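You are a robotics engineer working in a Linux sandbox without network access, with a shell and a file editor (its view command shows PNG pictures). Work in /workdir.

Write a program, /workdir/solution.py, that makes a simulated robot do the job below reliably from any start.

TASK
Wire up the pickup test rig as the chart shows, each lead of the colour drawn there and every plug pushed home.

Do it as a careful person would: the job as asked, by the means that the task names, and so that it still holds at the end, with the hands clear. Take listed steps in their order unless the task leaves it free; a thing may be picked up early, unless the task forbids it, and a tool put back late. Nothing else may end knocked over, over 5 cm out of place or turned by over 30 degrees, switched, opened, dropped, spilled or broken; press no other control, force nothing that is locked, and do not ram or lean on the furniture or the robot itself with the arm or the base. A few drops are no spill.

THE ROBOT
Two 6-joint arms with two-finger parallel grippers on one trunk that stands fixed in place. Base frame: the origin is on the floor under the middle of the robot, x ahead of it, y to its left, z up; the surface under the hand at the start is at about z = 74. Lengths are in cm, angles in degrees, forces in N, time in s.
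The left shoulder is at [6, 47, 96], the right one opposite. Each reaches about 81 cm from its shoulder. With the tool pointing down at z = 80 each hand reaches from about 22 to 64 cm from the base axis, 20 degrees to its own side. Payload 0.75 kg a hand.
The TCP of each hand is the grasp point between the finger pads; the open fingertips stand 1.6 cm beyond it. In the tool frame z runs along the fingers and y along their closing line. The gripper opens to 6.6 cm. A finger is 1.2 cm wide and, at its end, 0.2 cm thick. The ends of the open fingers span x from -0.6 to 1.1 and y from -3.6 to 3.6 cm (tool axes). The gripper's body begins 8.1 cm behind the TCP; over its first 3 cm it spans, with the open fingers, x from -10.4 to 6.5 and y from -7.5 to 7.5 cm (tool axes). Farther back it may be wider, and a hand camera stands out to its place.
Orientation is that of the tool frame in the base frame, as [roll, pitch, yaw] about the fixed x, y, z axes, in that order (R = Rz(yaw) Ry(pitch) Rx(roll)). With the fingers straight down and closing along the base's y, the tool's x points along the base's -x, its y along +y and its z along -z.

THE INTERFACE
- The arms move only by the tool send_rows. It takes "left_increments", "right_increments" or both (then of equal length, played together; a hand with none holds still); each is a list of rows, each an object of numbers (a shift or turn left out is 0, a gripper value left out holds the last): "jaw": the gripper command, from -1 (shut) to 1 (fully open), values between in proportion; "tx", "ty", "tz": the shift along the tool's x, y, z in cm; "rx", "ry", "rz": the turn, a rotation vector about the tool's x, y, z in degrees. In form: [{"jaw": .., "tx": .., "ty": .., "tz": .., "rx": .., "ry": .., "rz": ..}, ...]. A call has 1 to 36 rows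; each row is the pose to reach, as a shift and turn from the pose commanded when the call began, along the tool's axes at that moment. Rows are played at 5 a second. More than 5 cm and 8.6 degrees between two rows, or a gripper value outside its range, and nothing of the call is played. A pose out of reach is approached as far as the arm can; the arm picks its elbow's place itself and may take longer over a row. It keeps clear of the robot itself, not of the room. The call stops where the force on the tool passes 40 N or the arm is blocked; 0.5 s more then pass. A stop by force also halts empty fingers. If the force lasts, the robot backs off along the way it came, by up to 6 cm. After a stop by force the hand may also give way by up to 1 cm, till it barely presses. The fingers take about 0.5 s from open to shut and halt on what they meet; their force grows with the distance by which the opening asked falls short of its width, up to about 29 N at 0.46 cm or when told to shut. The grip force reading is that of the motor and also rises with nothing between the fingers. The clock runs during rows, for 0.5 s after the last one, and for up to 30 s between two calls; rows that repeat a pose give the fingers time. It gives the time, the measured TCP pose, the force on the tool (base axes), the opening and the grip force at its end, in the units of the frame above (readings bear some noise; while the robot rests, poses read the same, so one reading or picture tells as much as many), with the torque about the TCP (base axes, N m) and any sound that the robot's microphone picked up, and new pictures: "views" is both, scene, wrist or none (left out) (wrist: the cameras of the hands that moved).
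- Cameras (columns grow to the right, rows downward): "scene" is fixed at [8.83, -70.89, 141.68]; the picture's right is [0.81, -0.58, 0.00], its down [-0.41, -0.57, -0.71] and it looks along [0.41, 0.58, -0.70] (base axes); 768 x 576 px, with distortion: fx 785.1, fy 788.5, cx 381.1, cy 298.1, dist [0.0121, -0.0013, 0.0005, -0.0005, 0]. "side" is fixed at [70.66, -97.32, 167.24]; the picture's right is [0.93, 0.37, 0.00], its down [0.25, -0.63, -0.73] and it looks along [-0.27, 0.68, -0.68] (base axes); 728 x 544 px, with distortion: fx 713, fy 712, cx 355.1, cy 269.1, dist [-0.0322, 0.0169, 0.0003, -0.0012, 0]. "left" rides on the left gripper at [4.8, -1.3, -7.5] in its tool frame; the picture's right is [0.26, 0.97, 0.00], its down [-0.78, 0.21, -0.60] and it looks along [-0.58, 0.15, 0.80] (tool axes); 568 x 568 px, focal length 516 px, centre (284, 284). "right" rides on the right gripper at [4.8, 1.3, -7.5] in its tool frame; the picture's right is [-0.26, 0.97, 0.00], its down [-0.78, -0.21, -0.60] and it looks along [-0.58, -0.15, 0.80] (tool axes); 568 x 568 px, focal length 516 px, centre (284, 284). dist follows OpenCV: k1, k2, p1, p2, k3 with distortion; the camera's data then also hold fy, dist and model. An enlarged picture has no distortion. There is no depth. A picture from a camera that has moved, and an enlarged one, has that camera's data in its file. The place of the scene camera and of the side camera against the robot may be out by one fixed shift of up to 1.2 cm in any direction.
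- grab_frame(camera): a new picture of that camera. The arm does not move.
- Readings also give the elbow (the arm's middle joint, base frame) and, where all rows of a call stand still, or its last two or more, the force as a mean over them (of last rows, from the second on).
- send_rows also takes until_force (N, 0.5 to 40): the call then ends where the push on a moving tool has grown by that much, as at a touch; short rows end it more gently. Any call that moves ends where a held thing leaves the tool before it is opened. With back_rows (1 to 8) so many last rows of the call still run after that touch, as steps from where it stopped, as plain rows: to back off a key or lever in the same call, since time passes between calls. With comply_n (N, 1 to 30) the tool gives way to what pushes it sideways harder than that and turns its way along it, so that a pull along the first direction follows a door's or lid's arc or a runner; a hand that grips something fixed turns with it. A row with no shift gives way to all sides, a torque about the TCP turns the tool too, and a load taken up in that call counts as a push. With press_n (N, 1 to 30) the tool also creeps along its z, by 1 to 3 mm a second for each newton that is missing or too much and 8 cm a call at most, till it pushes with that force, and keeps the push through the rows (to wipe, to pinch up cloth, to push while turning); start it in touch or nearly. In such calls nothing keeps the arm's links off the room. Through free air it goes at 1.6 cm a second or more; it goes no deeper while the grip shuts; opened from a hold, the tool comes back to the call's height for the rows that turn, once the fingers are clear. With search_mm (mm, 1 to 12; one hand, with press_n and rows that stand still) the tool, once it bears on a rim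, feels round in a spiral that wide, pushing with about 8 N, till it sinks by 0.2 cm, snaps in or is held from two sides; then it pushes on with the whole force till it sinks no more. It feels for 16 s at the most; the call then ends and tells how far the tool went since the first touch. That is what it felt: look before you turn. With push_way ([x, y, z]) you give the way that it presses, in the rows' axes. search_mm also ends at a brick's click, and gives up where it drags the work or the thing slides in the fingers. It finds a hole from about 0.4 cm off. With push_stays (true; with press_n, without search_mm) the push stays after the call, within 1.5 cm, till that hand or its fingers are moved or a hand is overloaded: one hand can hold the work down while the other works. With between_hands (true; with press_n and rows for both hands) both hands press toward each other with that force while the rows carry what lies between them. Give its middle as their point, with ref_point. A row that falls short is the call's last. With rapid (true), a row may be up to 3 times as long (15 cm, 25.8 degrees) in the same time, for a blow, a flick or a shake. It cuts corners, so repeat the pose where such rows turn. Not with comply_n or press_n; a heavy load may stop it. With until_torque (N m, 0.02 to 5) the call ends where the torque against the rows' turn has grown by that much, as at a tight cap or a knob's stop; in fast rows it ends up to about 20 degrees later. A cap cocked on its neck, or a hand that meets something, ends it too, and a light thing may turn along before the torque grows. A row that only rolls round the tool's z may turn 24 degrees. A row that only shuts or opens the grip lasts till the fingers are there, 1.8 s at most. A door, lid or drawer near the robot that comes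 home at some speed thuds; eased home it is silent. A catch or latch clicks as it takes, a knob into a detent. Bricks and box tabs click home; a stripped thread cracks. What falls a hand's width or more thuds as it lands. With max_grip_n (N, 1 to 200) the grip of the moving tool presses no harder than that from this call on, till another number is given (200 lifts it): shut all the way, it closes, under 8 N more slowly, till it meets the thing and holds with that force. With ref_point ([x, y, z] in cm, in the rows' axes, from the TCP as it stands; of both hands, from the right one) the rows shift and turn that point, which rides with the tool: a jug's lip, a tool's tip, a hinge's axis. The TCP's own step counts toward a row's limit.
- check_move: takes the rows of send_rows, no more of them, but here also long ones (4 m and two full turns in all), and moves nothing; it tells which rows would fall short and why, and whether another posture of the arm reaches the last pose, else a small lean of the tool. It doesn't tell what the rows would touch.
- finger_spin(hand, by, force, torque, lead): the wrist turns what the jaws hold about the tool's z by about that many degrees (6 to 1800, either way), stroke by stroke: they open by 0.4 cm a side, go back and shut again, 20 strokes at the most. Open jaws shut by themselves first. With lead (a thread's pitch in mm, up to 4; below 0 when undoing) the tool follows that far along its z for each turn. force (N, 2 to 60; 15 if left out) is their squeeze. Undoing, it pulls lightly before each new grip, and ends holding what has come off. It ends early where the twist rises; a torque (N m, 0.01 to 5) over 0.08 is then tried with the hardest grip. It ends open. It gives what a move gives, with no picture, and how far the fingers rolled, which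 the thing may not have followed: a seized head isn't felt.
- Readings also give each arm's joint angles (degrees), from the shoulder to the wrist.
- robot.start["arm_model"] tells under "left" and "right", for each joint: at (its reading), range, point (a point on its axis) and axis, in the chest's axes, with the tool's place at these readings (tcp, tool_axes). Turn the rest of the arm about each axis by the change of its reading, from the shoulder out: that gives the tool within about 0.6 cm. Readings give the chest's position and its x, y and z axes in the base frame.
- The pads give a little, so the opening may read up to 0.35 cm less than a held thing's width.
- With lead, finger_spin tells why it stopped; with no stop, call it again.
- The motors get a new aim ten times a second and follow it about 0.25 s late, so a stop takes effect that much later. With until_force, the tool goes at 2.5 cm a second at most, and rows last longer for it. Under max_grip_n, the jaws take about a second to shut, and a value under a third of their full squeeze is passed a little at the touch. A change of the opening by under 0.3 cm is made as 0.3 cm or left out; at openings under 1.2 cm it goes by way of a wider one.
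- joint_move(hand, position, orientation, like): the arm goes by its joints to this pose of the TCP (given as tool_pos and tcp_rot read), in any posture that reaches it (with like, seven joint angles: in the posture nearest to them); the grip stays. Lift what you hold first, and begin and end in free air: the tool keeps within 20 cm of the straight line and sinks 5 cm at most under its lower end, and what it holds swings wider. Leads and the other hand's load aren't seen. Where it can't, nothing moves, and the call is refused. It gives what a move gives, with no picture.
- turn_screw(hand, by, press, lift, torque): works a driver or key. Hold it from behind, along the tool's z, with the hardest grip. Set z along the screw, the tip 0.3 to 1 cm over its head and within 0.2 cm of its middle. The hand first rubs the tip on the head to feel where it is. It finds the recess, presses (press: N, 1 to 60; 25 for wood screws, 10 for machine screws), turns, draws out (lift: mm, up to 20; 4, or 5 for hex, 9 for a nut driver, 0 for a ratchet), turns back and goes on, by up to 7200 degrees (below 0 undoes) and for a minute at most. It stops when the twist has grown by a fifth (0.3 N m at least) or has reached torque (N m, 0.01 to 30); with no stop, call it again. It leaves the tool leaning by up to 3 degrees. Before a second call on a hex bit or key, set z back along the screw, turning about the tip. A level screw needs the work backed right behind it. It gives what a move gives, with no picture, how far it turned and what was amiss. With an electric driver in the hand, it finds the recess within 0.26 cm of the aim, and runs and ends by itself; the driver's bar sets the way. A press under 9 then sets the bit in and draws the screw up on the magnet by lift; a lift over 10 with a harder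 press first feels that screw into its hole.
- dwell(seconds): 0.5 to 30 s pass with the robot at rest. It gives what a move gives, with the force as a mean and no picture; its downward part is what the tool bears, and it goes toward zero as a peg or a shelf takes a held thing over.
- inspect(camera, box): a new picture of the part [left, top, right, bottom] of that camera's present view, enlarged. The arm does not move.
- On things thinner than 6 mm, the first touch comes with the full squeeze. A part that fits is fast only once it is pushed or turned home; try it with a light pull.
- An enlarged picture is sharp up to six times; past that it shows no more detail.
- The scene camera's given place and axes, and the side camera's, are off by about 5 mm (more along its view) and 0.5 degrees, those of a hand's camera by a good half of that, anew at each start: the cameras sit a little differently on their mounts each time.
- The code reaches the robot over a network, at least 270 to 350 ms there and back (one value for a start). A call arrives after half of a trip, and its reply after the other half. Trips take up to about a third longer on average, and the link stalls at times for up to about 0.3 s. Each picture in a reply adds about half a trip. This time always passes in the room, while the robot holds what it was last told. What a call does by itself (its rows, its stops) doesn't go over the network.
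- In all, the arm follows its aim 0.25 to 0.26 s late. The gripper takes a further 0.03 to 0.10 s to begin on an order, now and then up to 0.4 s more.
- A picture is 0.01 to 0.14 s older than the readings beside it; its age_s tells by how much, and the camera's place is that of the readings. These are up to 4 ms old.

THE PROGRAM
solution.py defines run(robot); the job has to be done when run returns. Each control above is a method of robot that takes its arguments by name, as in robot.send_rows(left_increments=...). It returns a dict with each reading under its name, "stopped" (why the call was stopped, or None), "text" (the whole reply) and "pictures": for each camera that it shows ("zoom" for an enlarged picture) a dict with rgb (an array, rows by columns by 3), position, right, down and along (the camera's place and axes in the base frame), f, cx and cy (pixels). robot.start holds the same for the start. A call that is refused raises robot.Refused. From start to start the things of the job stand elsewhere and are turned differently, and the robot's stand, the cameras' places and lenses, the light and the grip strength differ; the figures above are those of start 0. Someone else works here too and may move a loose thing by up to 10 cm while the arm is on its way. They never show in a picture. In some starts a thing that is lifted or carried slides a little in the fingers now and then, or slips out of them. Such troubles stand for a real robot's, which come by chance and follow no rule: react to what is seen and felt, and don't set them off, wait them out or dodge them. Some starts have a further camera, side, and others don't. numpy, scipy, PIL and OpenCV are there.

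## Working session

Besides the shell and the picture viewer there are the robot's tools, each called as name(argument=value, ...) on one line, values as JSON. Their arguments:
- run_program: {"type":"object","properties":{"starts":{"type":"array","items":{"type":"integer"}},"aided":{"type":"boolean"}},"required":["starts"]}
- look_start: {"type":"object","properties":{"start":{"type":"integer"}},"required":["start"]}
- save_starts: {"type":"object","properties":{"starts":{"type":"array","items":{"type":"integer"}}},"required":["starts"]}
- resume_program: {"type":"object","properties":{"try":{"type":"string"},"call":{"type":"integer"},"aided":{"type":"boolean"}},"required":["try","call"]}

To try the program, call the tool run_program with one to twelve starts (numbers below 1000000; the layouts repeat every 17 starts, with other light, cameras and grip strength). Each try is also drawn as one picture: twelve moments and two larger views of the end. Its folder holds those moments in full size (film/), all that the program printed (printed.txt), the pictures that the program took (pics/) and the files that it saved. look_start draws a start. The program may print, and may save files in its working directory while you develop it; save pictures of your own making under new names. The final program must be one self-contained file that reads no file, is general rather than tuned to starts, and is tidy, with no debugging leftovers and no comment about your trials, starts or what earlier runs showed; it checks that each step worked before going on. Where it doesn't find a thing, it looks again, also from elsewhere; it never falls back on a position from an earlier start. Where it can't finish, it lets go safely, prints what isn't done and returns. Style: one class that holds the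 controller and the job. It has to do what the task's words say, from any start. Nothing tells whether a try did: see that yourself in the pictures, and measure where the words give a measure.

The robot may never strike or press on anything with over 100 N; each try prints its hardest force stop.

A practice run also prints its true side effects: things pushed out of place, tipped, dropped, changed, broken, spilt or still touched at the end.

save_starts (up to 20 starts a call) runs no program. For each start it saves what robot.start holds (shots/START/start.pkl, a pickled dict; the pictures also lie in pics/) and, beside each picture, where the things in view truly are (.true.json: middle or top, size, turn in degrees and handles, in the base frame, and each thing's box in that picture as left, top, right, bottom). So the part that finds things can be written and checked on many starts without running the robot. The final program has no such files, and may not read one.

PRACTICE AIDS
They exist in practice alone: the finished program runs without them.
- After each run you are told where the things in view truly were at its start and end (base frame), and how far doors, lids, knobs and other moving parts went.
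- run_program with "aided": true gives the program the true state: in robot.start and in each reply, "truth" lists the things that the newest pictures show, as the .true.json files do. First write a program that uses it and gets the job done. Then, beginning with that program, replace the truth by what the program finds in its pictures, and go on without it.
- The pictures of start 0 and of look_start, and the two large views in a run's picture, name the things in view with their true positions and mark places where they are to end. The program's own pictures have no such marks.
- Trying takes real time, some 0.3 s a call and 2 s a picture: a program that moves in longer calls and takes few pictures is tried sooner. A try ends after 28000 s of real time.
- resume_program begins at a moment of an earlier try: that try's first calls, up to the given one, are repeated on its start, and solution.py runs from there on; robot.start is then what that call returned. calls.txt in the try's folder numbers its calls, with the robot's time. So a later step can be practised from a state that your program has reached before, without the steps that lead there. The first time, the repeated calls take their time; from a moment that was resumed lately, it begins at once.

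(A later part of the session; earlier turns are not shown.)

```bash
cd /workdir/src && sed -n 1,420p c_class.py
```

```text
# ---------------------------------------------------------------- the controller and the job

class Wiring:
    """Drives both arms and does the job. A step that did not work raises RuntimeError."""

    def __init__(self, robot):
        self.robot, self.reading = robot, {}
        # An arm's grasp is 'plug', 'cord' or None; its plug is the pose of the nearest plug in the tool frame.
        self.arms = {hand: SimpleNamespace(bias=np.zeros(6), way=np.zeros(6), errors=np.zeros(18), tips=np.zeros(3),
                                           sightings=[], wood=None, grasp=None, plug=None) for hand in SIDE}
        self.read(robot.start)
        for hand, arm in self.arms.items():
            arm.command = arm.q + sag(hand, arm.q)
            arm.mounts = [inverse(forward(hand, arm.q)) @ make_view(robot.start['pictures'][hand]).T]
        self.rig = self.lead = None
        self.holes = {}  # sockets with a plug in them, and where their holes were felt
        self.home = set()  # those whose plug has snapped in
        self.snapped = False

    # ------------------------------------------------------------ readings

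    def call(self, control, **arguments):
        reply = getattr(self.robot, control)(**arguments)
        for sound in re.findall(r'\b(?:snap|pop)\b', reply['text']):
            self.snapped = sound == 'snap'
        if 'time' in reply:
            self.read(reply)
        return reply

    def read(self, reply):
        """Keeps the readings. The joint angles are made finer by the tool's pose."""
        self.reading = reply
        weights = np.repeat([100, 30], 3)
        for hand, arm in self.arms.items():
            q = np.delete(reply[hand + '_joint angles'], 2)
            R = Rotation.from_euler('xyz', reply[hand + '_tcp_rot'], degrees=True).as_matrix()
            miss = twist(forward(hand, q), pose(R, reply[hand + '_tool_pos']))
            arm.q = q + np.linalg.lstsq(np.r_[jacobian(hand, q) * weights[:, None], 30 * np.eye(6)],
                                        np.r_[miss * weights, np.zeros(6)], rcond=None)[0]
            arm.width, arm.squeeze = reply[hand + '_gripper_width'], reply[hand + '_grip_force']

    def tool(self, hand, q=None):
        """The true pose of the tool, now or in another posture."""
        arm = self.arms[hand]
        return stand(arm.errors) @ forward(hand, (arm.q if q is None else q) + arm.errors[:6]) @ pose(p=arm.tips)

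    def at(self, hand, point=GRASP):
        return moved(self.tool(hand), point)

    def look(self, hand, reply=None):
        """What a hand's camera sees, with the true poses of the camera and the tool."""
        arm = self.arms[hand]
        view = make_view((reply or self.call('grab_frame', camera=hand))['pictures'][hand])
        view.q, view.mount = arm.q, inverse(forward(hand, arm.q)) @ view.T
        view.width, view.wood = arm.width, arm.wood
        arm.mounts.append(view.mount)
        view.T = true_camera(hand, view, arm.errors)
        view.tool = view.T @ inverse(np.median(arm.mounts, 0) @ offset(arm.errors[6:12])) @ pose(p=arm.tips)
        self.keep(view, hand)  #dev
        return view

    def check(self, hand):
        """Makes sure that the hand has the plug or the cord that it took."""
        arm, grasp = self.arms[hand], self.arms[hand].grasp
        if grasp == 'plug' and .8 < arm.width < 1.5 and arm.squeeze > 8:
            return
        if grasp == 'cord' and arm.width < .8 and cord_in_fingers(self.look(hand), self.lead.colour) > .45:
            return
        arm.grasp = None
        raise RuntimeError(f'the {hand} hand does not have the {grasp}')

    # ------------------------------------------------------------ planning

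    def socket(self, name):
        return np.r_[self.rig + SOCKETS[name], TOP]

    def sockets(self):
        return np.array([self.socket(name) for name in SOCKETS])

    def clearance(self, points):
        """How far points stay from the rig, its plugs and the chart. The table may be touched."""
        (x, y), z = (points[:, :2] - self.rig).T, points[:, 2]
        boxes = BOXES + [(*SOCKETS[name], .7, .7, TOP + 4) for name in self.holes]
        gaps = [np.max([abs(x - bx) - dx, abs(y - by) - dy, z - top], 0) for bx, by, dx, dy, top in boxes]
        chart = np.max([(16 + (z - TABLE) / 2 - x) * .9, abs(y) - 21, z - 102], 0)
        return np.min(gaps + [chart, z - TABLE + 1])

    def solve(self, hand, R, p, point=GRASP, near=None, reach=59.8):
        """The posture that brings a point of the tool to p, or None."""
        arm = self.arms[hand]
        qs, stretch = postures(hand, inverse(stand(arm.errors)) @ pose(R, p - R @ (point + arm.tips)))
        qs = [q for q in qs - arm.errors[:6]
              if 15 < stretch < reach and (q > LOWEST).all() and (q < HIGHEST).all() and platform_gap(hand, q) > .5]
        near = arm.q if near is None else near
        return min(qs, key=lambda q: abs(q - near) @ [0, 0, 0, 1, 1, .5], default=None)

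    def place(self, hand, q, p, point):
        """Posture q with its three big joints turned so that a point of the tool is at p."""
        q = q.copy()
        for _ in range(8):
            miss = p - moved(self.tool(hand, q), point)
            if length(miss) < .002:
                break
            J = jacobian(hand, q, point)[:3, :3]
            q[:3] += np.linalg.solve(J.T @ J + 1e-4 * np.eye(3), J.T @ miss).clip(-12, 12)
            q[2] = max(q[2], 24)
        return q

    def within_reach(self, hand, R, p, point=GRASP):
        """p, drawn toward the shoulder till the hand reaches it."""
        while self.solve(hand, R, p, point, reach=59) is None and length((p - SHOULDER[hand]) * LEVEL) > 50:
            p = p - unit((p - SHOULDER[hand]) * LEVEL) / 2
        return p

    def route(self, hand, goal, point=GRASP, via=(), turned_at=1):
        """Postures up to the goal: a point of the tool goes straight from via to via while the wrist turns evenly."""
        start = q = self.arms[hand].q
        corners = np.array([self.at(hand, point), *via, moved(self.tool(hand, goal), point)])
        marks = np.r_[0, np.cumsum(length(np.diff(corners, axis=0)) + 1e-6)]
        count = int(max(marks[-1] / 1.5, abs(goal - start)[3:].max() / 4 / turned_at, 1))
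        path = []
        for part in np.arange(1, count) / count:
            wrist = (start + (goal - start) * min(part / turned_at, 1))[3:]
            q = self.place(hand, np.r_[q[:3], wrist], between(corners, part * marks[-1], marks), point)
            path.append(q)
        return path + [goal]

    def path(self, hand, R, p, point=GRASP, via=(), near=None, turned_at=1):
        goal = self.solve(hand, R, p, point, near)
        if goal is None:
            raise RuntimeError(f'the {hand} hand does not reach that far')
        return self.route(hand, goal, point, via, turned_at)

    # ------------------------------------------------------------ moving

    def play(self, commands, width=None, hold=1, **options):
        """Sends each hand's joint commands as rows."""
        commands = {hand: [*path] + [path[-1]] * hold for hand, path in commands.items()}
        jaw = {} if width is None else {'jaw': 2 * width / OPEN - 1}
        for start in range(0, len(next(iter(commands.values()))), 36):
            parts = {hand: path[start:start + 36] for hand, path in commands.items()}
            reply = self.call('send_rows', **options, **{
                hand + '_increments': [{**row(hand, self.arms[hand].command, q), **jaw} for q in part]
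                for hand, part in parts.items()})
            cut = reply['stopped'] or 'out of reach' in reply['text']
            for hand, part in parts.items():
                self.arms[hand].command = self.arms[hand].q if cut else part[-1]
            if reply['stopped']:
                raise RuntimeError(reply['stopped'])
            if cut:
                break
        return reply

    def steer(self, hand, commands):
        """Plays commands one to a row, with more rows where a step is too long."""
        rows = []
        for a, b in zip([self.arms[hand].command, *commands], commands):
            rows += list(np.linspace(a, b, int(rows_needed(hand, [a, b], 3.5)[0]) + 2)[1:])
        self.play({hand: rows})

    def travel(self, paths, width=None, pace=3.5, hold=1, **options):
        """Takes the hands along their postures. Commands lead by the sag and the friction; the rest is learned."""
        commands, moving = {}, {}
        for hand, path in paths.items():
            arm = self.arms[hand]
            last, led = arm.q, []
            for q in path:
                moves = abs(q - last) > [.02, .03, .03, .25, .15, .25]
                arm.way, last = np.where(moves, np.sign(q - last), arm.way), np.where(moves, q, last)
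                led.append(q + sag(hand, q) + arm.way * FRICTION + arm.bias)
            moving[hand] = last != arm.q
            commands[hand] = np.where(moving[hand], [arm.command, *led], arm.command)
        reply = self.play(paced(commands, pace), width, hold, **options)
        for hand, path in paths.items():
            arm = self.arms[hand]
            if abs(arm.q - path[-1]).max() < 6 and 'out of reach' not in reply['text']:
                rest = arm.command - arm.q - sag(hand, arm.q) - arm.way * FRICTION
                arm.bias = np.where(moving[hand], rest.clip(-1, 1), arm.bias)
        return reply

    def goto(self, hand, R, p, point=GRASP, via=(), near=None, turned_at=1, **options):
        return self.travel({hand: self.path(hand, R, p, point, via, near, turned_at)}, **options)

    def swing_to(self, hand, goal, **options):
        """Goes by the joints, high above the table."""
        q = self.arms[hand].q
        return self.travel({hand: np.linspace(q, goal, int(abs(goal - q).max() / 4) + 2)[1:]}, **options)

    def shift(self, hand, step, **options):
        goal = self.place(hand, self.arms[hand].q, self.at(hand) + step, GRASP)
        self.travel({hand: self.route(hand, goal)}, **options)

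    def settle(self, hand, p, point, tolerance, tries=2):
        for _ in range(tries):
            if length(p - self.at(hand, point)) > tolerance:
                self.travel({hand: [self.place(hand, self.arms[hand].q, p, point)]})

    def grip(self, hand, width):
        self.play({hand: [self.arms[hand].command]}, width, 2)
        return self.arms[hand].width

    def bear(self, hand, q, point=GRASP, force=0 * UP):
        """Takes posture q and pushes there with this force."""
        arm = self.arms[hand]
        arm.way = np.sign(q - arm.q) * (abs(q - arm.q) > .1)
        command = q + sag(hand, q) + arm.bias + arm.way * FRICTION + strain(hand, q, point, force)
        self.steer(hand, np.linspace(arm.command, command, 4)[1:])

    def ease(self, hand):
        self.bear(hand, self.arms[hand].q)

    def park(self, hand):
        self.swing_to(hand, self.solve(hand, lean(0, 0), np.array([36, 62 * SIDE[hand], 104]), near=NEUTRAL), pace=4.5)

    def let_go(self, hand):
        """Opens, and draws the fingers back the way they point."""
        self.arms[hand].grasp = None
        self.grip(hand, 3)
        back = -self.tool(hand)[:3, 2]
        self.shift(hand, back * 6)
        self.shift(hand, back * LEVEL * 8 + UP * np.clip(106 - self.at(hand)[2], 0, 20))

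    def withdraw(self, hand):
        if abs(self.at(hand)[1]) < 55 or self.at(hand)[2] < 100:
            self.let_go(hand)
            self.park(hand)

    def make_way(self, hand, p):
        """Takes the other hand away if it is near the place where this one is to work."""
        if (self.at(OTHER[hand]) - p)[1] * SIDE[hand] > -27:
            self.withdraw(OTHER[hand])

    # ------------------------------------------------------------ getting to know the rig and the arms

    def rig_in(self, view):
        """The rig's middle as this view has it, or None."""
        rough = rough_rig(view)
        spots, sockets = empty_sockets(view, rough), np.array([(*rough + p, TOP) for p in SOCKETS.values()])
        known, seen = match_sockets(view, sockets, spots, 3)
        say('rig', rough, len(known))  #dev
        return rough + (hit(view, spots[seen, :2], TOP) - sockets[known]).mean(0)[:2] if len(known) > 4 else None

    def find_rig(self):
        """Finds the rig roughly: in the fixed cameras, or else in those of the hands."""
        cameras = [name for name in ('scene', 'side') if name in self.robot.start['pictures']]
        places = [self.rig_in(make_view(self.call('grab_frame', camera=name)['pictures'][name])) for name in cameras]
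        for hand, x in product(SIDE, (42, 35)):
            if all(place is None for place in places):
                view = self.view_of(hand, np.array([x, 4 * SIDE[hand], TOP]), 42, 0, STEEP)
                places.append(view and self.rig_in(view))
                self.park(hand)
        places = [place for place in places if place is not None]
        if not places:
            raise RuntimeError('the rig is not to be seen')
        self.rig = np.mean(places, 0)

    def view_of(self, hand, aim, distance, swivel, tilts):
        """Looks at the aim, with the first of these tilts that the arm reaches."""
        mount = self.arms[hand].mounts[0]
        for tilt in tilts:
            R = lean(azimuth_of(aim - SHOULDER[hand]) + swivel * SIDE[hand], tilt)
            q = self.solve(hand, R, aim, moved(mount, UP * distance), NEUTRAL, 58.5)
            if q is not None:
                return self.look(hand, self.swing_to(hand, q, width=OPEN, hold=2, views='wrist'))
        return None

    def fit_errors(self, hand):
        """Fits the errors of the joints, of the camera's mount and of the arm's stand to the sockets seen so far."""
        arm, sockets = self.arms[hand], self.sockets()

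        def misses(errors):
            pixels = np.concatenate([project(view, sockets[known], true_camera(hand, view, errors)) - spots
                                     for view, known, spots in arm.sightings]).ravel()
            return np.r_[np.sign(pixels) * np.sqrt(8 * np.log1p(pixels ** 2 / 2)), errors / LIKELY_ERRORS]

        arm.errors = least_squares(misses, arm.errors, method='lm').x

    def calibrate(self, hand):
        """Looks at the empty sockets from many sides, and at the hand's own fingertips."""
        arm, middle, views = self.arms[hand], np.r_[self.rig, TOP], []
        nearer = unit((SHOULDER[hand] - middle) * LEVEL)
        for swivel, tilt in ((0, 0), (-50, -12), (-100, -28), (0, 18), (50, -12), (100, -28), (25, 8), (-25, 8)):
            view = next(filter(None, (self.view_of(hand, middle + nearer * back, 27, swivel, [tilt])
                                      for back in range(2, 15, 3))), None)
            if view:
                views.append(view)
                spots = empty_sockets(view, self.rig)
                known, seen = match_sockets(view, self.sockets(), spots, 14 if not arm.sightings else 9 if len(arm.sightings) < 3 else 4)
                say('  learn', hand, view.n, len(known))  #dev
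                if len(known) > 3:
                    arm.sightings.append((view, known, spots[seen, :2]))
                    self.fit_errors(hand)
            if len(arm.sightings) == 6:
                break
        if len(arm.sightings) < 4:
            raise RuntimeError(f'the {hand} camera does not find the sockets')
        beside = np.r_[self.rig + (0, 27 * SIDE[hand]), TABLE]
        views = [self.view_of(hand, beside + (dx, 0, 0), 34, 0, STEEP) for dx in (-6, 6)] + views
        arm.wood, arm.tips = wood_colour(views[:2]), fingertip_shift(views)
        say('tips', hand, arm.tips, 'errors', arm.errors)  #dev

    def prepare(self):
        for hand, arm in self.arms.items():
            self.park(hand)
            T = forward(hand, arm.command)
            self.call('joint_move', hand=hand, position=T[:3, 3].tolist(), like=np.insert(arm.command, 2, 0).tolist(),
                      orientation=Rotation.from_matrix(T[:3, :3]).as_euler('xyz', degrees=True).tolist())
        self.find_rig()
        for hand in SIDE:
            self.calibrate(hand)
            self.park(hand)
        shift = np.mean([arm.errors[15:17] for arm in self.arms.values()], 0)
        self.rig -= shift
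        for arm in self.arms.values():
            arm.errors[15:17] -= shift
        say('rig', self.rig, shift)  #dev

    # ------------------------------------------------------------ picking a lead up

    def search_table(self, hand, out):
        """The plugs of the lead's colour that lie on the table on this hand's side."""
        aims = [np.r_[self.rig + (dx, out * SIDE[hand]), TABLE] for dx in (-13, 0, 13)]
        self.make_way(hand, aims[1])
        views = list(filter(None, (self.view_of(hand, aim, 34, 0, STEEP) for aim in aims)))
        points = grid(np.r_[self.rig + (2, 33 * SIDE[hand]), TABLE + .6], (29, 15, 0), .3)
        say('  table views', [v.n for v in views])  #dev
        return find_plugs(views, self.lead.colour, points[points[:, 0] > 19.5], FLAT_AXES, .5, FLAT) if views else []

    def views_of_rig(self):
        """Both hands in turn look down on the rig."""
        views = []
        for hand in SIDE:
            self.withdraw(OTHER[hand])
            aims = [np.r_[self.rig + (dx, dy * SIDE[hand]), TOP] for dx, dy in ((-9, 10), (9, 10), (7, -3), (-7, -3))]
            views += filter(None, (self.view_of(hand, aim, 34, 0, STEEP) for aim in aims))
        self.withdraw(hand)
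        say('  rig views', [v.n for v in views])  #dev
        return views

    def search_rig(self):
        """The loose plugs of the lead's colour on the rig or beside it, however they lie."""
        points = grid(np.r_[self.rig, TABLE + 5], (24, 22, 4.4), .4)
        points = points[points[:, 0] > 22]
        if self.lead.colour == 'black':
            x, y = (points[:, :2] - self.rig).T
            points = points[(abs(x - 13.5) > 1.8) | (abs(y) > 15.5)]  # the pickups' bars are black too
        for hole in self.holes.values():
            points = points[length((points - hole) * [1, 1, .3]) > 1.2]
        return find_plugs(self.views_of_rig(), self.lead.colour, points, ALL_AXES, .42)

    def best_hold(self, hand, p, axis, point, tilts, skews):
        """The best way for a hand to come down on a thing along this axis: its cost and the tool's orientation.
        The hand may come askew, since the shutting fingers turn the thing."""
        ways = []
        for skew, roll, tilt in product(skews, range(0, 360, 5), tilts):
            along = turn(UP * skew) @ axis
            closing = turn(along * roll) @ unit(np.cross(along, UP) + 1e-6)
            if abs(closing[2]) < .35:
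                cost = abs(skew) / 10 + abs(closing[2]) * 16 + abs(tilt - tilts[0]) / 10
                ways.append((cost, grasp_frame(along, closing, tilt)))
        for cost, R in sorted(ways, key=lambda way: way[0]):
            T = pose(R, p - R @ point)
            if (self.clearance(moved(T, HAND)) > .8 and self.clearance(moved(T, finger_points(2.2)) + UP * .65) > 0
                    and all(self.solve(hand, R, p + UP * z, point, reach=59.3) is not None for z in (0, 6))):
                return cost, R
        return np.inf, None

    def hold_for(self, hand, plug, grasp):
        """How to take a lying plug, or the cord just behind it: the cost, the orientation, and which point of the
        tool goes to which place."""
        if grasp == 'plug':
            place, point, tilts, skews = plug.middle - plug.axis * .1, TABLE_GRASP, [TILT], range(-35, 36, 5)
        else:
            place = plug.middle - plug.axis * 4.3
            place[2] = max(place[2] - .3, TABLE + .25)
            depth = np.clip(min(self.clearance(place[None]), place[2] - TABLE), .25, 1)
            point, tilts, skews = np.array([.3, 0, 1.55 - depth]), (80, 65, 95, 110), (-20, 0, 20)
        cost, R = self.best_hold(hand, place, plug.axis, point, tilts, skews)
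        return SimpleNamespace(cost=cost, R=R, place=place, point=point)

    def opening_for(self, view, plug, closing):
        """How wide to open, and how far to go aside, so that the fingers take this plug but no neighbour."""
        faces, points = {-1: 1.7, 1: 1.7}, grid(plug.middle, (4, 4, 0), .25)
        for other in [other for colour in PIN for other in find_plugs([view], colour, points, FLAT_AXES, .45, FLAT)]:
            gap = (other.middle - plug.middle) @ closing
            if abs(gap) > .8 and abs((other.middle - plug.middle) @ plug.axis) < 2.5:
                faces[np.sign(gap)] = min(faces[np.sign(gap)], max(.6, abs(gap) / 2 - .1))
        return faces[1] + faces[-1], closing * (faces[1] - faces[-1]) / 2

    def shut(self, hand, grasp, plug):
        """Takes a plug or its cord, and keeps where the plug is in the tool frame."""
        arm, tool = self.arms[hand], self.tool(hand)
        middle, axis = moved(inverse(tool), plug.middle), plug.axis @ tool[:3, :3]
        self.grip(hand, 0)
        if grasp == 'plug':
            middle, axis, self.lead.askew = middle * [1, 0, 1], turn(ACROSS * TILT) @ UP, False
        arm.grasp, arm.plug = grasp, SimpleNamespace(middle=middle, axis=axis)

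    def pick(self, hand, plug, grasp):
        """Looks at a lying plug from close by, comes down till the fingertips bear lightly, and lifts it."""
        width, aside = 3.4, 0
        for lift in (6, 2.5):
            hold = self.hold_for(hand, plug, grasp)
            if hold.R is None:
                raise RuntimeError('the plug lies out of reach')
            way = dict(via=[plug.middle + UP * 16], near=NEUTRAL, turned_at=.7) if lift == 6 else {}
            p = self.within_reach(hand, hold.R, plug.middle + aside + UP * lift, TABLE_GRASP)
            view = self.look(hand, self.goto(hand, hold.R, p, TABLE_GRASP, **way, width=width, hold=2, views='wrist'))
            axes = [turn(UP * angle) @ plug.axis for angle in range(-45, 46, 15)]
            found = find_plugs([view], self.lead.colour, grid(plug.middle, (1.7, 1.7, 0), .2), axes, .4, FLAT)
            say('  pick view', view.n, [(p.middle - plug.middle, round(p.score, 2)) for p in found])  #dev
            if not found:
                raise RuntimeError('the plug is no longer there')
            plug = max(found, key=lambda other: other.score - .2 * length(other.middle - plug.middle))
            if lift == 6:
                width, aside = self.opening_for(view, plug, unit(hold.R[:, 1] * LEVEL))
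        aim = self.hold_for(hand, plug, grasp).place + aside
        if grasp == 'cord':
            self.goto(hand, hold.R, aim + UP * 2.5, hold.point)
```

```bash
cd /workdir/src && sed -n 420,660p c_class.py
```

```text
            self.goto(hand, hold.R, aim + UP * 2.5, hold.point)
        self.settle(hand, aim + UP, hold.point, .1)
        self.settle(hand, aim, hold.point, .15, 1)
        self.bear(hand, self.place(hand, self.arms[hand].q, aim - UP * .3, hold.point), hold.point, -3 * UP)
        self.shut(hand, grasp, plug)
        self.ease(hand)
        say('  closed', self.arms[hand].width, 'opening', width, 'at', self.at(hand, hold.point) - aim)  #dev
        self.shift(hand, UP * (TOP + 9 - aim[2]), pace=2.5)
        self.check(hand)

    def options(self, plugs):
        """The ways to pick the lead up, with their costs. Best is a plug in the hand that is to put it in."""
        lead = self.lead
        for plug in plugs:
            crowd = sum(2 * max(0, 2.6 - length(plug.middle - other.middle)) for other in plugs if other is not plug)
            for hand, grasp, cost in ((lead.worker, 'plug', 0), (lead.helper, 'cord', 8), (lead.worker, 'cord', 10)):
                tries = sum(length(plug.middle - p) < 1.2 for p, how in lead.tried if how == grasp)
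                cost += 4 * tries + crowd + self.hold_for(hand, plug, grasp).cost - 15 * plug.score
                if cost < np.inf:
                    yield SimpleNamespace(cost=cost, tries=tries, hand=hand, plug=plug, grasp=grasp)

    def fetch(self):
        """Looks for the lead, first where it is likeliest to be, and picks it up."""
        lead, options = self.lead, []
        searches = [partial(self.search_table, hand, out) for hand in (lead.side, OTHER[lead.side]) for out in (27, 38)]
        searches.insert(0 if lead.carried else 2, self.search_rig)
        for search in searches:
            plugs = search()
            say('  found', [(p.middle, p.axis, round(p.score, 2)) for p in plugs])  #dev
            options += self.options(plugs)
            if any(not option.tries for option in options):
                break
        if not options:
            raise RuntimeError('no loose plug is within reach')
        best = min(options, key=lambda option: option.cost)
        say('  option', round(best.cost, 1), best.plug.middle, best.grasp, best.hand)  #dev
        lead.tried.append((best.plug.middle, best.grasp))
        self.make_way(best.hand, best.plug.middle)
        self.pick(best.hand, best.plug, best.grasp)

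    # ------------------------------------------------------------ from hand to hand

    def hanging_plug(self, hand, guess, spread):
        """Looks from two sides for the plug that hangs within about spread of the guess, or else higher up."""
        azimuths = [-42 * SIDE[hand], -78 * SIDE[hand]]
        for again in range(3):
            views, aim = [], guess + UP * 2 * again
            for azimuth in azimuths[::(-1) ** again]:
                R = lean(azimuth, TILT)
                p = self.within_reach(hand, R, aim - heading(azimuth) * (4 + 1.35 * spread + 2 * again))
                views.append(self.look(hand, self.goto(hand, R, p, width=OPEN, hold=3 + 6 * again, views='wrist')))
            points = grid(aim, np.add([spread + 1, spread + 1, spread], again * np.array([1, 1, 2.5])), .3)
            axes = [-UP] + [axis for axis in ALL_AXES if 20 < slant_of(axis) < 60 + 20 * again]
            plugs = find_plugs(views, self.lead.colour, points[points[:, 2] > TOP + 3], axes, .45)
            say('  hanging', [v.n for v in views], [(p.middle - guess, p.axis, round(p.score, 2)) for p in plugs])  #dev
            if plugs:
                return plugs[0]
        raise RuntimeError('no plug hangs there')

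    def carrying(self, hand):
        """The orientation in which a hand carries its end of the lead."""
        return lean(FACING[hand], TILT if self.arms[hand].grasp == 'plug' else CORD_TILT)

    def hoist(self, hand, top):
        """Lifts the lead till it hangs free, and takes the plug next to the fingers to this place."""
        plug = self.arms[hand].plug
        p = self.at(hand, plug.middle)
        via = [(*p[:2], max(p[2], 100)), (min(p[0], self.rig[0] + 6), p[1], max(p[2], top[2] - 4))]
        self.lead.carried = True
        self.goto(hand, self.carrying(hand), top, plug.middle, via)
        self.check(hand)

    def pinch_way(self, hand, p, point, axis):
        """The azimuth to come from to pinch a cord at p. A plug that hangs aslant is to point to one side."""
        azimuths = FACING[hand] + np.arange(-50, 91, 10) * SIDE[hand]
        for azimuth in sorted(azimuths, key=lambda a: max(abs(axis @ heading(a)), .2) + abs(a - FACING[hand]) / 300):
            qs = [self.solve(hand, lean(azimuth, CORD_TILT), p - heading(azimuth) * back, point) for back in (0, 7)]
            if all(q is not None for q in qs):
                return azimuth
        return FACING[hand]

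    def hand_cord(self):
        """The worker lifts the lead by one end, and the helper pinches the cord above the other plug. A plug that
        hangs aslant has a kink in its cord, and is pinched above that."""
        worker, helper = self.lead.worker, self.lead.helper
        height = 121 if self.arms[worker].grasp == 'plug' else 114
        self.hoist(worker, np.array([self.rig[0] - 7, 5 * SIDE[worker], height]))
        plug = self.hanging_plug(helper, np.array([self.rig[0] - 3, 3.5 * SIDE[worker], 100]), 6)
        if slant_of(plug.axis) > 15:
            plug = self.hanging_plug(helper, plug.middle, 3)
        kink = ramp(slant_of(plug.axis), 15, 45)
        p, point = plug.middle - plug.axis * 4.3 + UP * (1.2 + 1.8 * kink), PINCH - UP * .7 * kink
        azimuth = self.pinch_way(helper, p, point, plug.axis)
        R, ahead = lean(azimuth, CORD_TILT), heading(azimuth)
        say('  pinch', p, 'kink', kink, 'azimuth', azimuth)  #dev
        self.goto(helper, R, p - ahead * (4 + 3 * kink), point)
        self.goto(helper, R, p, point, pace=2)
        self.settle(helper, p, point, .3)
        self.shut(helper, 'cord', plug)
        back = -heading(FACING[helper])
        self.goto(helper, self.carrying(helper), p + back * 7 + UP * 8, PINCH, [p + back * 6], hold=2)
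        self.check(helper)

    def take_from_helper(self):
        """The worker takes the plug that hangs below the helper's fingers, and the helper lets go."""
        worker, helper, arm = self.lead.worker, self.lead.helper, self.arms[self.lead.helper]
        done = [self.holes[name] for name in self.lead.sockets if name in self.holes]
        place = done[0] + (-7, 0, 13) if done else np.array([self.rig[0] - 7, 0, 112])
        if not done:
            self.make_way(helper, place)
            self.hoist(helper, place)
        for _ in range(2):
            R = upright(arm.plug.axis, FACING[helper])
            p = self.within_reach(helper, R, place, arm.plug.middle)
            self.goto(helper, R, p, arm.plug.middle)
            self.check(helper)
            plug = self.hanging_plug(worker, p, 3)
            if slant_of(plug.axis) < 18:
                break
            tool = self.tool(helper)
            arm.plug = SimpleNamespace(middle=moved(inverse(tool), plug.middle), axis=plug.axis @ tool[:3, :3])
        R, aim = grasp_frame(plug.axis, heading(FACING[worker] + 90)), plug.middle - plug.axis * .1
        self.goto(worker, R, aim - heading(FACING[worker]) * 3.5, width=3.6)
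        self.goto(worker, R, aim, pace=1.5)
        self.settle(worker, aim, GRASP, .15)
        self.shut(worker, 'plug', plug)
        self.check(worker)
        self.let_go(helper)

    def let_down(self):
        """The worker lets go of its end of the lead, about where that will hang from the helper."""
        paths = {}
        for hand, z, rise in ((self.lead.helper, 113, 6), (self.lead.worker, 99, 1)):
            plug = self.arms[hand].plug
            p = np.array([self.rig[0] - 7, 6 * SIDE[hand], z])
            via = [self.at(hand, plug.middle) + (0, 5 * SIDE[hand], rise)]
            paths[hand] = self.path(hand, self.carrying(hand), p, plug.middle, via)
        self.travel(paths, pace=2.5)
        self.let_go(self.lead.worker)

    # ------------------------------------------------------------ plugging in

    def approaches(self, hand, name):
        """The azimuths to come from, and how good each is: clear of plugs and the robot, with the wrist bent."""
        socket, scores = self.socket(name), {}
        others = np.reshape([self.socket(other) - socket for other in self.holes if other != name], (-1, 3))
        for azimuth in azimuth_of(socket - SHOULDER[hand]) + np.arange(-60, 61, 5):
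            R = lean(azimuth, TILT)
            qs = [self.solve(hand, R, socket + UP * z, near=NEUTRAL, reach=59.6) for z in (BODY, 8)]
            if all(q is not None for q in qs):
                back, aside = -others @ heading(azimuth), abs(others @ heading(azimuth + 90))
                room = (aside - np.minimum(2.2 + back / 4, 4.4))[abs(back - 7) < 9].min(initial=2)
                free = min(self.clearance(moved(self.tool(hand, qs[0]), HAND)), 1) + min(platform_gap(hand, qs[0]), 2.5)
                bend = min(30, *(abs(q[4]) for q in qs))
                scores[azimuth] = 10 * room + 6 * free + bend / 3 - abs(azimuth + 55 * SIDE[hand]) / 20
        return scores

    def approach(self, hand, name):
        scores = self.approaches(hand, name)
        if not scores:
            raise RuntimeError(f'the {hand} hand does not reach {name}')
        say('  approach', name, max(scores, key=scores.get), max(scores.values()))  #dev
        return max(scores, key=scores.get)

    def find_tip(self, hand, socket, azimuth):
        """Lowers the plug toward the socket and sees how it sits in the fingers. Gives its tip in the tool frame."""
        arm, colour = self.arms[hand], self.lead.colour
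        for _ in range(2):
            before, R = arm.plug, upright(arm.plug.axis, azimuth)
            tip = before.middle + before.axis * (BODY + PIN[colour])
            views = [self.look(hand, self.goto(hand, R, socket + UP * z, tip, pace=2.5, hold=2, views='wrist'))
                     for z in (4.8, 3.1, 1.6)]
            self.check(hand)
            plug = held_plug(views[::-1], colour, before)
            say('  in hand', views[-1].n, plug.middle, 'was', before.middle, 'tilt', tilt_of(plug.axis), tilt_of(before.axis), plug.score)  #dev
            if abs(tilt_of(plug.axis) - TILT) > 13:
                self.lead.askew = True
                raise RuntimeError('the plug has turned in the fingers')
            arm.plug = SimpleNamespace(middle=plug.middle, axis=unit(plug.axis * [1, 0, 1]))
            if abs(tilt_of(plug.axis) - tilt_of(before.axis)) < 7:
                break
        return plug.middle + plug.axis * (BODY + PIN[colour])

    def stroke(self, hand, p, tip, wrist, touch=True):
        """Goes up and comes down on p with the wrist still. The three big joints slide all the way, so that their
        friction is known and the tip lands where it should. Gives where it got to."""
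        arm = self.arms[hand]
        q = self.place(hand, np.r_[arm.q[:3], wrist.q], p, tip)
        above = self.place(hand, q, p + UP * 1.2, tip)
        run_up = above - DOWNWARD * [.9, 2.4, 2.2, 0, 0, 0]
        path = [above + (above - q) * .7, run_up, run_up, *np.linspace(run_up, above, 4)[1:],
                *np.linspace(above, q, 4)[1:]]
        if touch:
            path += list(np.linspace(q, self.place(hand, q, p - UP * .35, tip) + strain(hand, q, tip, -4 * UP), 5)[1:])
        path = path + np.r_[(sag(hand, q) + arm.bias + DOWNWARD * FRICTION)[:3], wrist.command - wrist.q]
        self.steer(hand, [(arm.command + path[0] + (above - q) * .7) / 2, *path])
        arm.way[:3] = DOWNWARD[:3]
        if not touch:
            arm.bias[:3] += (q - arm.q)[:3].clip(-1, 1)
        return self.at(hand, tip)

    def find_hole(self, hand, socket, tip, azimuth):
        """Sets the tip down beside the hole, sees the way from there, and feels for the hole. Gives it, or None."""
        arm, aside = self.arms[hand], heading(azimuth + 90) * .9 * SIDE[hand]
        lookout = socket + UP * 1.1 - heading(azimuth) * 1.2 + aside
        self.goto(hand, upright(arm.plug.axis, azimuth), lookout + UP * .7, tip, pace=2)
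        wrist = SimpleNamespace(q=arm.q[3:], command=arm.command[3:])
        for _ in range(2):
            p = self.stroke(hand, lookout, tip, wrist, False)
            if length(p - lookout) < .4:
                break
        view = self.look(hand)
        uv, contrast = hole_pixel(view, socket, .7)
        eye, sight = view.T[:3, 3], ray(view, uv)
        hole = eye + sight * ((socket - eye) @ sight) if contrast > .35 else socket
        along = unit(sight * LEVEL)
        across = np.cross(UP, along)
        self.loc = loc = lambda e: np.array([e @ along, e @ across, e[2]])  #dev
        say('  dry', view.n, loc(p - lookout), 'hole', loc(hole - socket), contrast, 'q', arm.q, 'bias', arm.bias)  #dev
        for _ in range(3):
            aim = hole + across * .9 * SIDE[hand]
            p = self.stroke(hand, aim, tip, wrist)
            if p[2] > aim[2] - .3:
                break
            hole = np.r_[hole[:2], p[2]]
        view = self.look(hand)
        seen_tip = moved(view.tool, tip)
        say('  ref', view.n, 'stroke err', loc(p - aim), 'hole', loc(p + hit(view, hole_pixel(view, hole, .45)[0], seen_tip[2]) - seen_tip - socket))  #dev
        hole, drift = p + hit(view, hole_pixel(view, hole, .45)[0], seen_tip[2]) - seen_tip, (aim - p) * LEVEL * .7
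        if abs(hole[2] - socket[2]) > .8:
            return None
        cells = grid((0, 0, 0), (.8, .5, 0), .04)
        odds = (1 + (cells[:, 0] / .2) ** 2 + (cells[:, 1] / .1) ** 2) ** -2.5
        cells = hole + cells @ [along, across, UP]
        near = np.exp(-.5 * (length(cells[:, None] - cells) / .12) ** 2)
        for k in range(6):
            aim = cells[(near @ odds).argmax()]
            p = self.stroke(hand, aim + drift, tip, wrist)
            say('  try', loc(aim - hole)[:2], 'got', loc(p - hole))  #dev
            if .07 < hole[2] - p[2] < .22:
                self.press(hand, p, tip, self.tool(hand)[:3, :3], -5 * UP)
```

```bash
cd /workdir/src && sed -n 660,900p c_class.py; cat d_dev.py x_full.py x_sab.py build.py off.py t8.py
```

```text
                self.press(hand, p, tip, self.tool(hand)[:3, :3], -5 * UP)
            self.check(hand)
            if hole[2] - self.at(hand, tip)[2] >= .22:
                return np.r_[self.at(hand, tip)[:2], hole[2]]
            odds *= 1 - .85 * np.exp(-(length((cells - p) * LEVEL) / .11) ** 4)
            drift = drift + (aim - p) * LEVEL * max(.3, 1 / (k + 2))
        return None

    def press(self, hand, hole, point, R, force):
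        """Pushes with this force over the hole, with a slow to and fro that gets the joints past their friction."""
        q = self.solve(hand, R, np.r_[hole[:2], self.at(hand, point)[2]], point, reach=59.98)
        if q is not None:
            rest = q + sag(hand, q) + self.arms[hand].bias + strain(hand, q, point, force)
            swing = (DOWNWARD * FRICTION + strain(hand, q, point, 4 * R[:, 2])) * -np.sign(force[2])
            self.steer(hand, [rest + swing * k for k in (-.5, -1, -1, -.3, .3, .6, .8, 1)])
            say('   press', -force[2], 'tilt', tilt_of(-UP @ R), self.loc(self.at(hand, point) - hole), 'F', self.loc(np.array(self.reading[hand + '_contact_force'])), self.arms[hand].width)  #dev

    def push(self, hand, hole, point, R, pushes, enough=np.inf):
        """Goes through the pushes till the plug snaps in or the point is deep enough. Tells whether it did."""
        for force, rock, aside in pushes:
            self.press(hand, hole, point, R @ turn(ACROSS * rock), R[:, 1] * aside - UP * force)
            if self.snapped:
                self.press(hand, hole, point, R, -12 * UP)
                return True
            if hole[2] - self.at(hand, point)[2] > enough:
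                return True
        return False

    def draw_out(self, hand, point, R, height):
        """Pulls, harder and harder, till a point of the tool has risen to this height."""
        start = self.at(hand, point)
        for force in PULLS:
            self.press(hand, start, point, R, UP * force)
            if self.at(hand, point)[2] > height:
                self.ease(hand)
                self.shift(hand, UP * 3)
                return self.check(hand)
        self.ease(hand)
        raise RuntimeError('the plug is stuck')

    def push_by_sleeve(self, hand, hole, R):
        """Takes the plug by its sleeve, so that the fingertips bear on the end of its body, and pushes."""
        height, self.arms[hand].grasp = 2 * BODY + .95, None
        for _ in range(3):
            self.grip(hand, 2)
            self.goto(hand, R, hole + UP * (height + .5), CORNER, pace=1.5)
            self.settle(hand, hole + UP * height, CORNER, .1)
            width = self.grip(hand, 0)
            say('  sleeve', height, width, self.look(hand).n)  #dev
            if .4 < width < .8:
                with suppress(RuntimeError):
                    self.push(hand, hole, CORNER, R, SLEEVE_PUSHES)
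                return self.ease(hand)
            height += .45 if width > .8 else -.55

    def enter(self, hand, name, azimuth):
        """Gets the pin well into the socket's hole. Gives the plug's tip and the tool's orientation."""
        for _ in range(3):
            tip = self.find_tip(hand, self.socket(name), azimuth)
            hole = self.find_hole(hand, self.socket(name), tip, azimuth)
            if hole is None:
                say('  NO ENTRY')  #dev
                self.shift(hand, UP * 3)
                continue
            R, self.holes[name] = self.tool(hand)[:3, :3], hole
            if self.push(hand, hole, tip, R, FIRST_PUSHES, PIN[self.lead.colour] - .8):
                return tip, R
            say('  SHALLOW')  #dev
            self.draw_out(hand, tip, R, hole[2] + .2)
            del self.holes[name]
        self.lead.askew = True
        raise RuntimeError(f'the plug does not go into {name}')

    def plug_in(self, name):
        """The worker puts its plug into this socket, while the helper keeps the rest of the lead out of the way."""
        hand, helper, socket = self.lead.worker, self.lead.helper, self.socket(name)
        azimuth, helped = self.approach(hand, name), self.arms[helper].grasp
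        R = upright(self.arms[hand].plug.axis, azimuth)
        paths = {hand: self.path(hand, R, socket + UP * 7, via=[socket + UP * (24 if helped else 12)])}
        if helped:
            R = self.carrying(helper)
            p = self.within_reach(helper, R, socket + heading(-105 * SIDE[hand]) * 9 + UP * 19, PINCH)
            paths[helper] = self.path(helper, R, p, PINCH, [p + UP * 10])
        self.travel(paths)
        if helped:
            self.check(helper)
        self.snapped = False
        tip, R = self.enter(hand, name, azimuth)
        if not self.snapped:
            with suppress(RuntimeError):
                self.push(hand, self.holes[name], tip, R, BODY_PUSHES, PIN[self.lead.colour] + .15)
        self.ease(hand)
        R, back = lean(azimuth, TILT), -heading(azimuth)
        for _ in range(2):
            if not self.snapped:
                self.push_by_sleeve(hand, self.holes[name], R)
        if not self.snapped:
            raise RuntimeError(f'the plug does not snap into {name}')
        self.home.add(name)
        self.arms[hand].grasp = None
        self.grip(hand, 2.2)
        self.shift(hand, UP * 4 + back * 4, pace=2)
        self.goto(hand, R, socket + UP * 13 + back * 10)
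        if not helped:
            self.shift(hand, UP * 15 + back * 2)

    def unplug(self, name):
        """The worker draws the plug out of this socket again, and keeps it."""
        hand, hole = self.lead.worker, self.holes[name]
        azimuth, middle = self.approach(hand, name), hole + UP * (BODY if name in self.home else BODY + .5)
        R, back, aim = lean(azimuth, TILT), -heading(azimuth), middle + UP * .15
        self.withdraw(hand)
        self.goto(hand, R, aim + (UP + back) * 3, via=[aim + UP * 26 + back * 3], near=NEUTRAL, turned_at=.6, width=3)
        self.goto(hand, R, aim, pace=1.5)
        self.settle(hand, aim, GRASP, .1)
        self.home.discard(name)
        self.shut(hand, 'plug', SimpleNamespace(middle=middle, axis=-UP))
        self.lead.carried = True
        if self.arms[hand].width > .8:
            self.draw_out(hand, GRASP, R, aim[2] + PIN[self.lead.colour])
        del self.holes[name]
        self.check(hand)

    # ------------------------------------------------------------ the job

    def next_step(self):
        """Does what has to come next, by what the sockets and the hands hold. A lead whose second plug has got away
        is taken out again by its first one."""
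        lead = self.lead
        grasp, helped = self.arms[lead.worker].grasp, self.arms[lead.helper].grasp
        taken = [name for name in lead.sockets if name in self.holes]
        proud = [name for name in taken if name not in self.home]
        say(' step', lead.colour, taken, proud, grasp, helped, 'call', self.calls, 't', self.reading['time']); self.dump()  #dev
        if proud or (taken and not grasp and not helped):
            self.unplug((proud or taken)[0])
        elif not grasp and helped:
            self.take_from_helper()
        elif not grasp:
            self.fetch()
        elif not taken and not helped:
            self.hand_cord()
        elif grasp == 'plug' and not lead.askew:
            self.plug_in(next(name for name in lead.sockets if name not in taken))
        elif helped:
            self.let_down()
        else:
            self.withdraw(lead.worker)

    def regroup(self):
        """After a step went wrong: finds out what the hands still hold, and gets the empty ones out of the way."""
        for hand, arm in self.arms.items():
            with suppress(RuntimeError, self.robot.Refused):
                self.check(hand)
            if not arm.grasp:
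                with suppress(RuntimeError, self.robot.Refused):
                    self.withdraw(hand)

    def put_down(self):
        """Lays down what the hands hold of the lead: beside the rig, unless one end of it is in a socket."""
        lead = self.lead
        loose, lead.carried = not any(name in self.holes for name in lead.sockets), False
        with suppress(RuntimeError, self.robot.Refused):
            if loose and all(arm.grasp for arm in self.arms.values()):
                self.let_down()
        for hand, arm in self.arms.items():
            with suppress(RuntimeError, self.robot.Refused):
                if arm.grasp:
                    p = self.at(hand)
                    low = np.r_[self.rig + (0, 28 * SIDE[hand]), TABLE + 3] if loose else np.r_[p[:2], TOP + 8]
                    R = lean(FACING[hand], 30)
                    self.goto(hand, R, self.within_reach(hand, R, low), via=[(*low[:2], p[2])], turned_at=.5)
            with suppress(RuntimeError, self.robot.Refused):
                self.withdraw(hand)

    def wire(self, colour, first, second, side):
        """Puts in one lead. The worker does the plugging; it is the hand on the lead's side if that reaches."""
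        worker = side if self.approaches(side, first) and self.approaches(side, second) else OTHER[side]
        self.lead = SimpleNamespace(colour=colour, sockets=(first, second), side=side, worker=worker,
                                    helper=OTHER[worker], carried=False, askew=False, tried=[])
        self.resumed()  #dev
        say('==', self.lead, 't', self.reading['time'])  #dev
        troubles = []
        while not self.home >= {first, second}:
            try:
                self.next_step()
            except (RuntimeError, self.robot.Refused) as trouble:
                print(f'{colour} lead: {trouble}')
                say('FAIL', trouble, 'call', self.calls, [arm.width for arm in self.arms.values()]); self.shot()  #dev
                troubles.append(str(trouble)[:40])
                self.regroup()
                if len(troubles) == 12:
                    return self.put_down()
                if troubles.count(troubles[-1]) % 3 == 0:
                    self.put_down()
        self.shot()  #dev

    def check_rig(self):
        """Looks for sockets that have lost their plug."""
        sightings = dict.fromkeys(self.holes, 0)
        for view in self.views_of_rig():
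            spots = empty_sockets(view, self.rig)
            places = hit(view, spots[spots[:, 2] > 2.5, :2], TOP)
            for name in sightings:
                sightings[name] += (length(places - self.socket(name)) < .5).any()
        say('check', sum(sightings.values()), [name for name in sightings if sightings[name]])  #dev
        self.holes = {name: hole for name, hole in self.holes.items() if sightings[name] < 2}
        self.home &= set(self.holes)

    def work(self):
        try:
            self.prepare()
            for _ in range(2):
                for colour, first, second, side in CHART:
                    if not self.home >= {first, second}:
                        self.wire(colour, first, second, side)
                self.check_rig()
                if self.home == set(SOCKETS):
                    break
        except (RuntimeError, self.robot.Refused) as trouble:
            print(f'stopped: {trouble}')
        for hand in SIDE:
            with suppress(RuntimeError, self.robot.Refused):
                self.withdraw(hand)
        for name in SOCKETS:
            if name not in self.home:
                print(f'not done: {name} has no plug pushed home')


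def run(robot):
    Wiring(robot).work()


# ---- development only
import pickle, os, re, time, copy
np.set_printoptions(precision=2, suppress=True, linewidth=200)
def say(*a):
    t=re.sub(r'np\.(?:float|int)\d+\(([^)]*)\)',r'\1',' '.join(map(str,a))); t=re.sub(r'array\((\[[^]]*\])\)',r'\1',t); t=re.sub(r'(\.\d\d)\d+',r'\1',t); t=re.sub(r'(?<=\S) +',' ',t).replace('[ ','[').replace(' ,',',')
    with open('say.txt','a') as f: print(t,file=f)
class Dev(Wiring):
    STATE=('arms','rig','holes','home','lead')
    SHOTS=True
    def __init__(s,robot):
        s.log=[('start',{},s.strip(robot.start))]; s.calls=0; s.nview=0; s.nshot=0; s.fixed={}; s.old=None; s.truth=robot.start.get('truth')
        s.loc=lambda e:e
        for h in SIDE:
            if h not in robot.start.setdefault('pictures',{}): robot.start['pictures'][h]=robot.grab_frame(camera=h)['pictures'][h]; s.calls+=1
        Wiring.__init__(s,robot)
    def strip(s,o):
        o=dict(o); o['pictures']={c:{k:v for k,v in p.items() if k!='rgb'} for c,p in o.get('pictures',{}).items()}; return o
    def call(s,name,**k):
        try: o=Wiring.call(s,name,**k)
        except s.robot.Refused as e: s.calls+=1; raise
        s.calls+=1; s.log.append((name,k,s.strip(o)))
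        if o.get('truth'): s.truth=o['truth']
        if 'time' in o:
            odd=[l[:110] for l in o['text'].split('\n') if 'reach' in l or not l.startswith(('left','right','time','chest','stops so','truth'))]
            if odd and name!='joint_move': say('   TEXT',odd)
        return o
    def keep(s,v,hand):
        s.nview+=1; v.n=s.nview; v.hand=hand; os.makedirs('views',exist_ok=True)
        pickle.dump(dict(v.__dict__,rgb=None,call=s.calls,truth=s.truth),open(f'views/{v.n:03d}.pkl','wb')); cv2.imwrite(f'views/{v.n:03d}.png',v.rgb[:,:,::-1])
    def dump(s):
        d={k:getattr(s,k) for k in s.STATE}; d['arms']={h:SimpleNamespace(**dict(a.__dict__,sightings=[],mounts=a.mounts[:1]+a.mounts[-30:])) for h,a in s.arms.items()}; d['calls']=s.calls
        os.makedirs('states',exist_ok=True); pickle.dump(d,open(f'states/{s.calls:04d}.pkl','wb'))
    def restore(s,f):
        d=pickle.load(open(f,'rb')); s.calls+=d.pop('calls'); s.__dict__.update(d); s.read(s.robot.start); s.old=s.lead; s.prepare=lambda:None
    def resumed(s):
        if s.old is not None and s.old.sockets==s.lead.sockets: s.lead=s.old; s.old=None
    def save(s): pickle.dump(s.log,open('log.pkl','wb'))
    def shot(s,p=None,half=26,cam='side'):
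        if not s.SHOTS: return
        p=np.r_[s.rig,86] if p is None else p
        if cam not in s.fixed:
            try: s.fixed[cam]=make_view(s.call('grab_frame',camera=cam)['pictures'][cam])
            except s.robot.Refused: s.fixed[cam]=None
        if s.fixed[cam] is None: return s.shot(p,half,'scene')
        v=s.fixed[cam]; uv=project(v,p); r=half*v.f[0]/length(p-v.T[:3,3]); H,W=v.rgb.shape[:2]; r=min(r,H/2-1)
        uv=np.clip(uv,r,[W-r,H-r]); im=s.call('inspect',camera=cam,box=[int(x) for x in (*(uv-r),*(uv+r))])['pictures']['zoom']['rgb']
        s.nshot+=1; os.makedirs('shots',exist_ok=True); cv2.imwrite(f'shots/{s.nshot:03d}.png',cv2.resize(im[:,:,::-1],(640,640),interpolation=cv2.INTER_AREA)); say('  shot',s.nshot)
def run(robot):
    s=Dev(robot)
    try: s.work(); say('home',len(s.home),s.reading['time'])
    finally: s.save()
import inspect, random
class Sab(Dev):
    KINDS='ABCDEF'; SHARE=.4
    def wire(s,*a):
        s.armed=s.rng.choice(s.KINDS) if s.rng.random()<s.SHARE else None
        return Dev.wire(s,*a)
    def play(s,commands,width=None,hold=1,**options):
        n=len(next(iter(commands.values()))); victim=None
        if getattr(s,'armed',None) and n>3:
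            st=[f.function for f in inspect.stack(0)[1:6]]; L=s.lead; taken=any(x in s.holes for x in L.sockets); k=s.armed
            if k=='A' and 'hoist' in st: victim=next(iter(commands))
            if k in 'BC' and st[:2]==['travel','plug_in'] and not taken: victim=L.worker if k=='B' else L.helper
            if k=='D' and st[:3]==['travel','goto','take_from_helper'] and taken and L.helper in commands: victim=L.helper
            if k=='E' and st[:2]==['travel','plug_in'] and taken: victim=L.worker
            if k=='F' and st[:3]==['travel','shift','pick']: victim=next(iter(commands))
        if victim and s.arms[victim].grasp:
            k=max(1,int(s.rng.uniform(.2,.95)*n)); say('SABOTAGE',s.armed,victim,k,n,'call',s.calls); s.armed=None
            Dev.play(s,{h:p[:k] for h,p in commands.items()},width,0)
            s.grip(victim,3.5); s.grip(victim,3.5); s.grip(victim,0)
            if s.arms[victim].grasp=='plug' or s.rng.random()<.5: raise RuntimeError('let go on purpose')
            commands={h:p[k:] for h,p in commands.items()}
        return Dev.play(s,commands,width,hold,**options)
def run(robot):
    s=Sab(robot); s.rng=random.Random(int(sum(robot.start['left_tool_pos'])*100)+SEED)
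    try: s.work(); say('home',len(s.home),s.reading['time'])
    finally: s.save()
SEED=1
import sys,re
src=''.join(open('/workdir/src/'+f).read() for f in ('a_base.py','b_vision.py','c_class.py'))
if sys.argv[1]=='final': src=re.sub(r'(?m)^.*#dev\n','',src)
else: src+=open('/workdir/src/d_dev.py').read()+open('/workdir/src/'+sys.argv[1]).read()
open(sys.argv[2] if len(sys.argv)>2 else '/workdir/solution.py','w').write(src)
import sys,pickle,glob,subprocess
subprocess.run(['python3','/workdir/src/build.py','x_full.py','/tmp/dev.py']); exec(open('/tmp/dev.py').read())
say=lambda *a:print(*a)
def loadv(run,n):
    run=glob.glob('/workdir/runs/'+run)[0]; v=SimpleNamespace(**pickle.load(open(f'{run}/views/{n:03d}.pkl','rb'))); v.rgb=cv2.imread(f'{run}/views/{n:03d}.png')[:,:,::-1].copy(); return v
def savei(im,f='/workdir/view/a.png'): cv2.imwrite(f,np.clip(im,0,255).astype(np.uint8)[:,:,::-1])
exec(open('/workdir/src/off.py').read())
import os; os.chdir('/workdir'); sys.argv=['x','028','029','032','034']; __name__='m'; exec(open('/workdir/ins3.py').read())
from collections import Counter
C=Counter(); W=Counter()
for r in rows:
    try: vs=[loadv(r['run'],r['v']+k) for k in (-2,-1,0,1,2)]
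    except Exception: continue
    a=vs[0]
    if not hasattr(a,'tool'): continue
    T=inverse(a.tool)@a.T; m=np.array(r['mid']); ax=turn(ACROSS*r['tilt'])@UP
    x,y=project(a,m-1.3*ax,T).astype(int)
    I=[cv2.GaussianBlur(np.log(v.rgb.astype(np.float32)+6),(0,0),1) for v in vs]; res=[]
    for A,B in zip(I,I[1:]):
        t=A[y-14:y+14,x-22:x+22]; w=B[max(y-44,0):y+44,x-32:x+32]
        c=cv2.matchTemplate(w,t,cv2.TM_CCOEFF_NORMED); i,j=np.unravel_index(c.argmax(),c.shape); res.append(int(i-(y-14-max(y-44,0))))
    ws=[v.width for v in vs]+[r['w']]; W[(ws[2]>1.15,ws[4]>1.15,ws[5]>1.15)]+=1
    if max(map(abs,res))>=3: print(r['run'],r['name'],r['how'],r['v'],ws,round(r['al'],2),r['H'],res,'n',r['n'],r['snap'])
print(W,len(rows))
```

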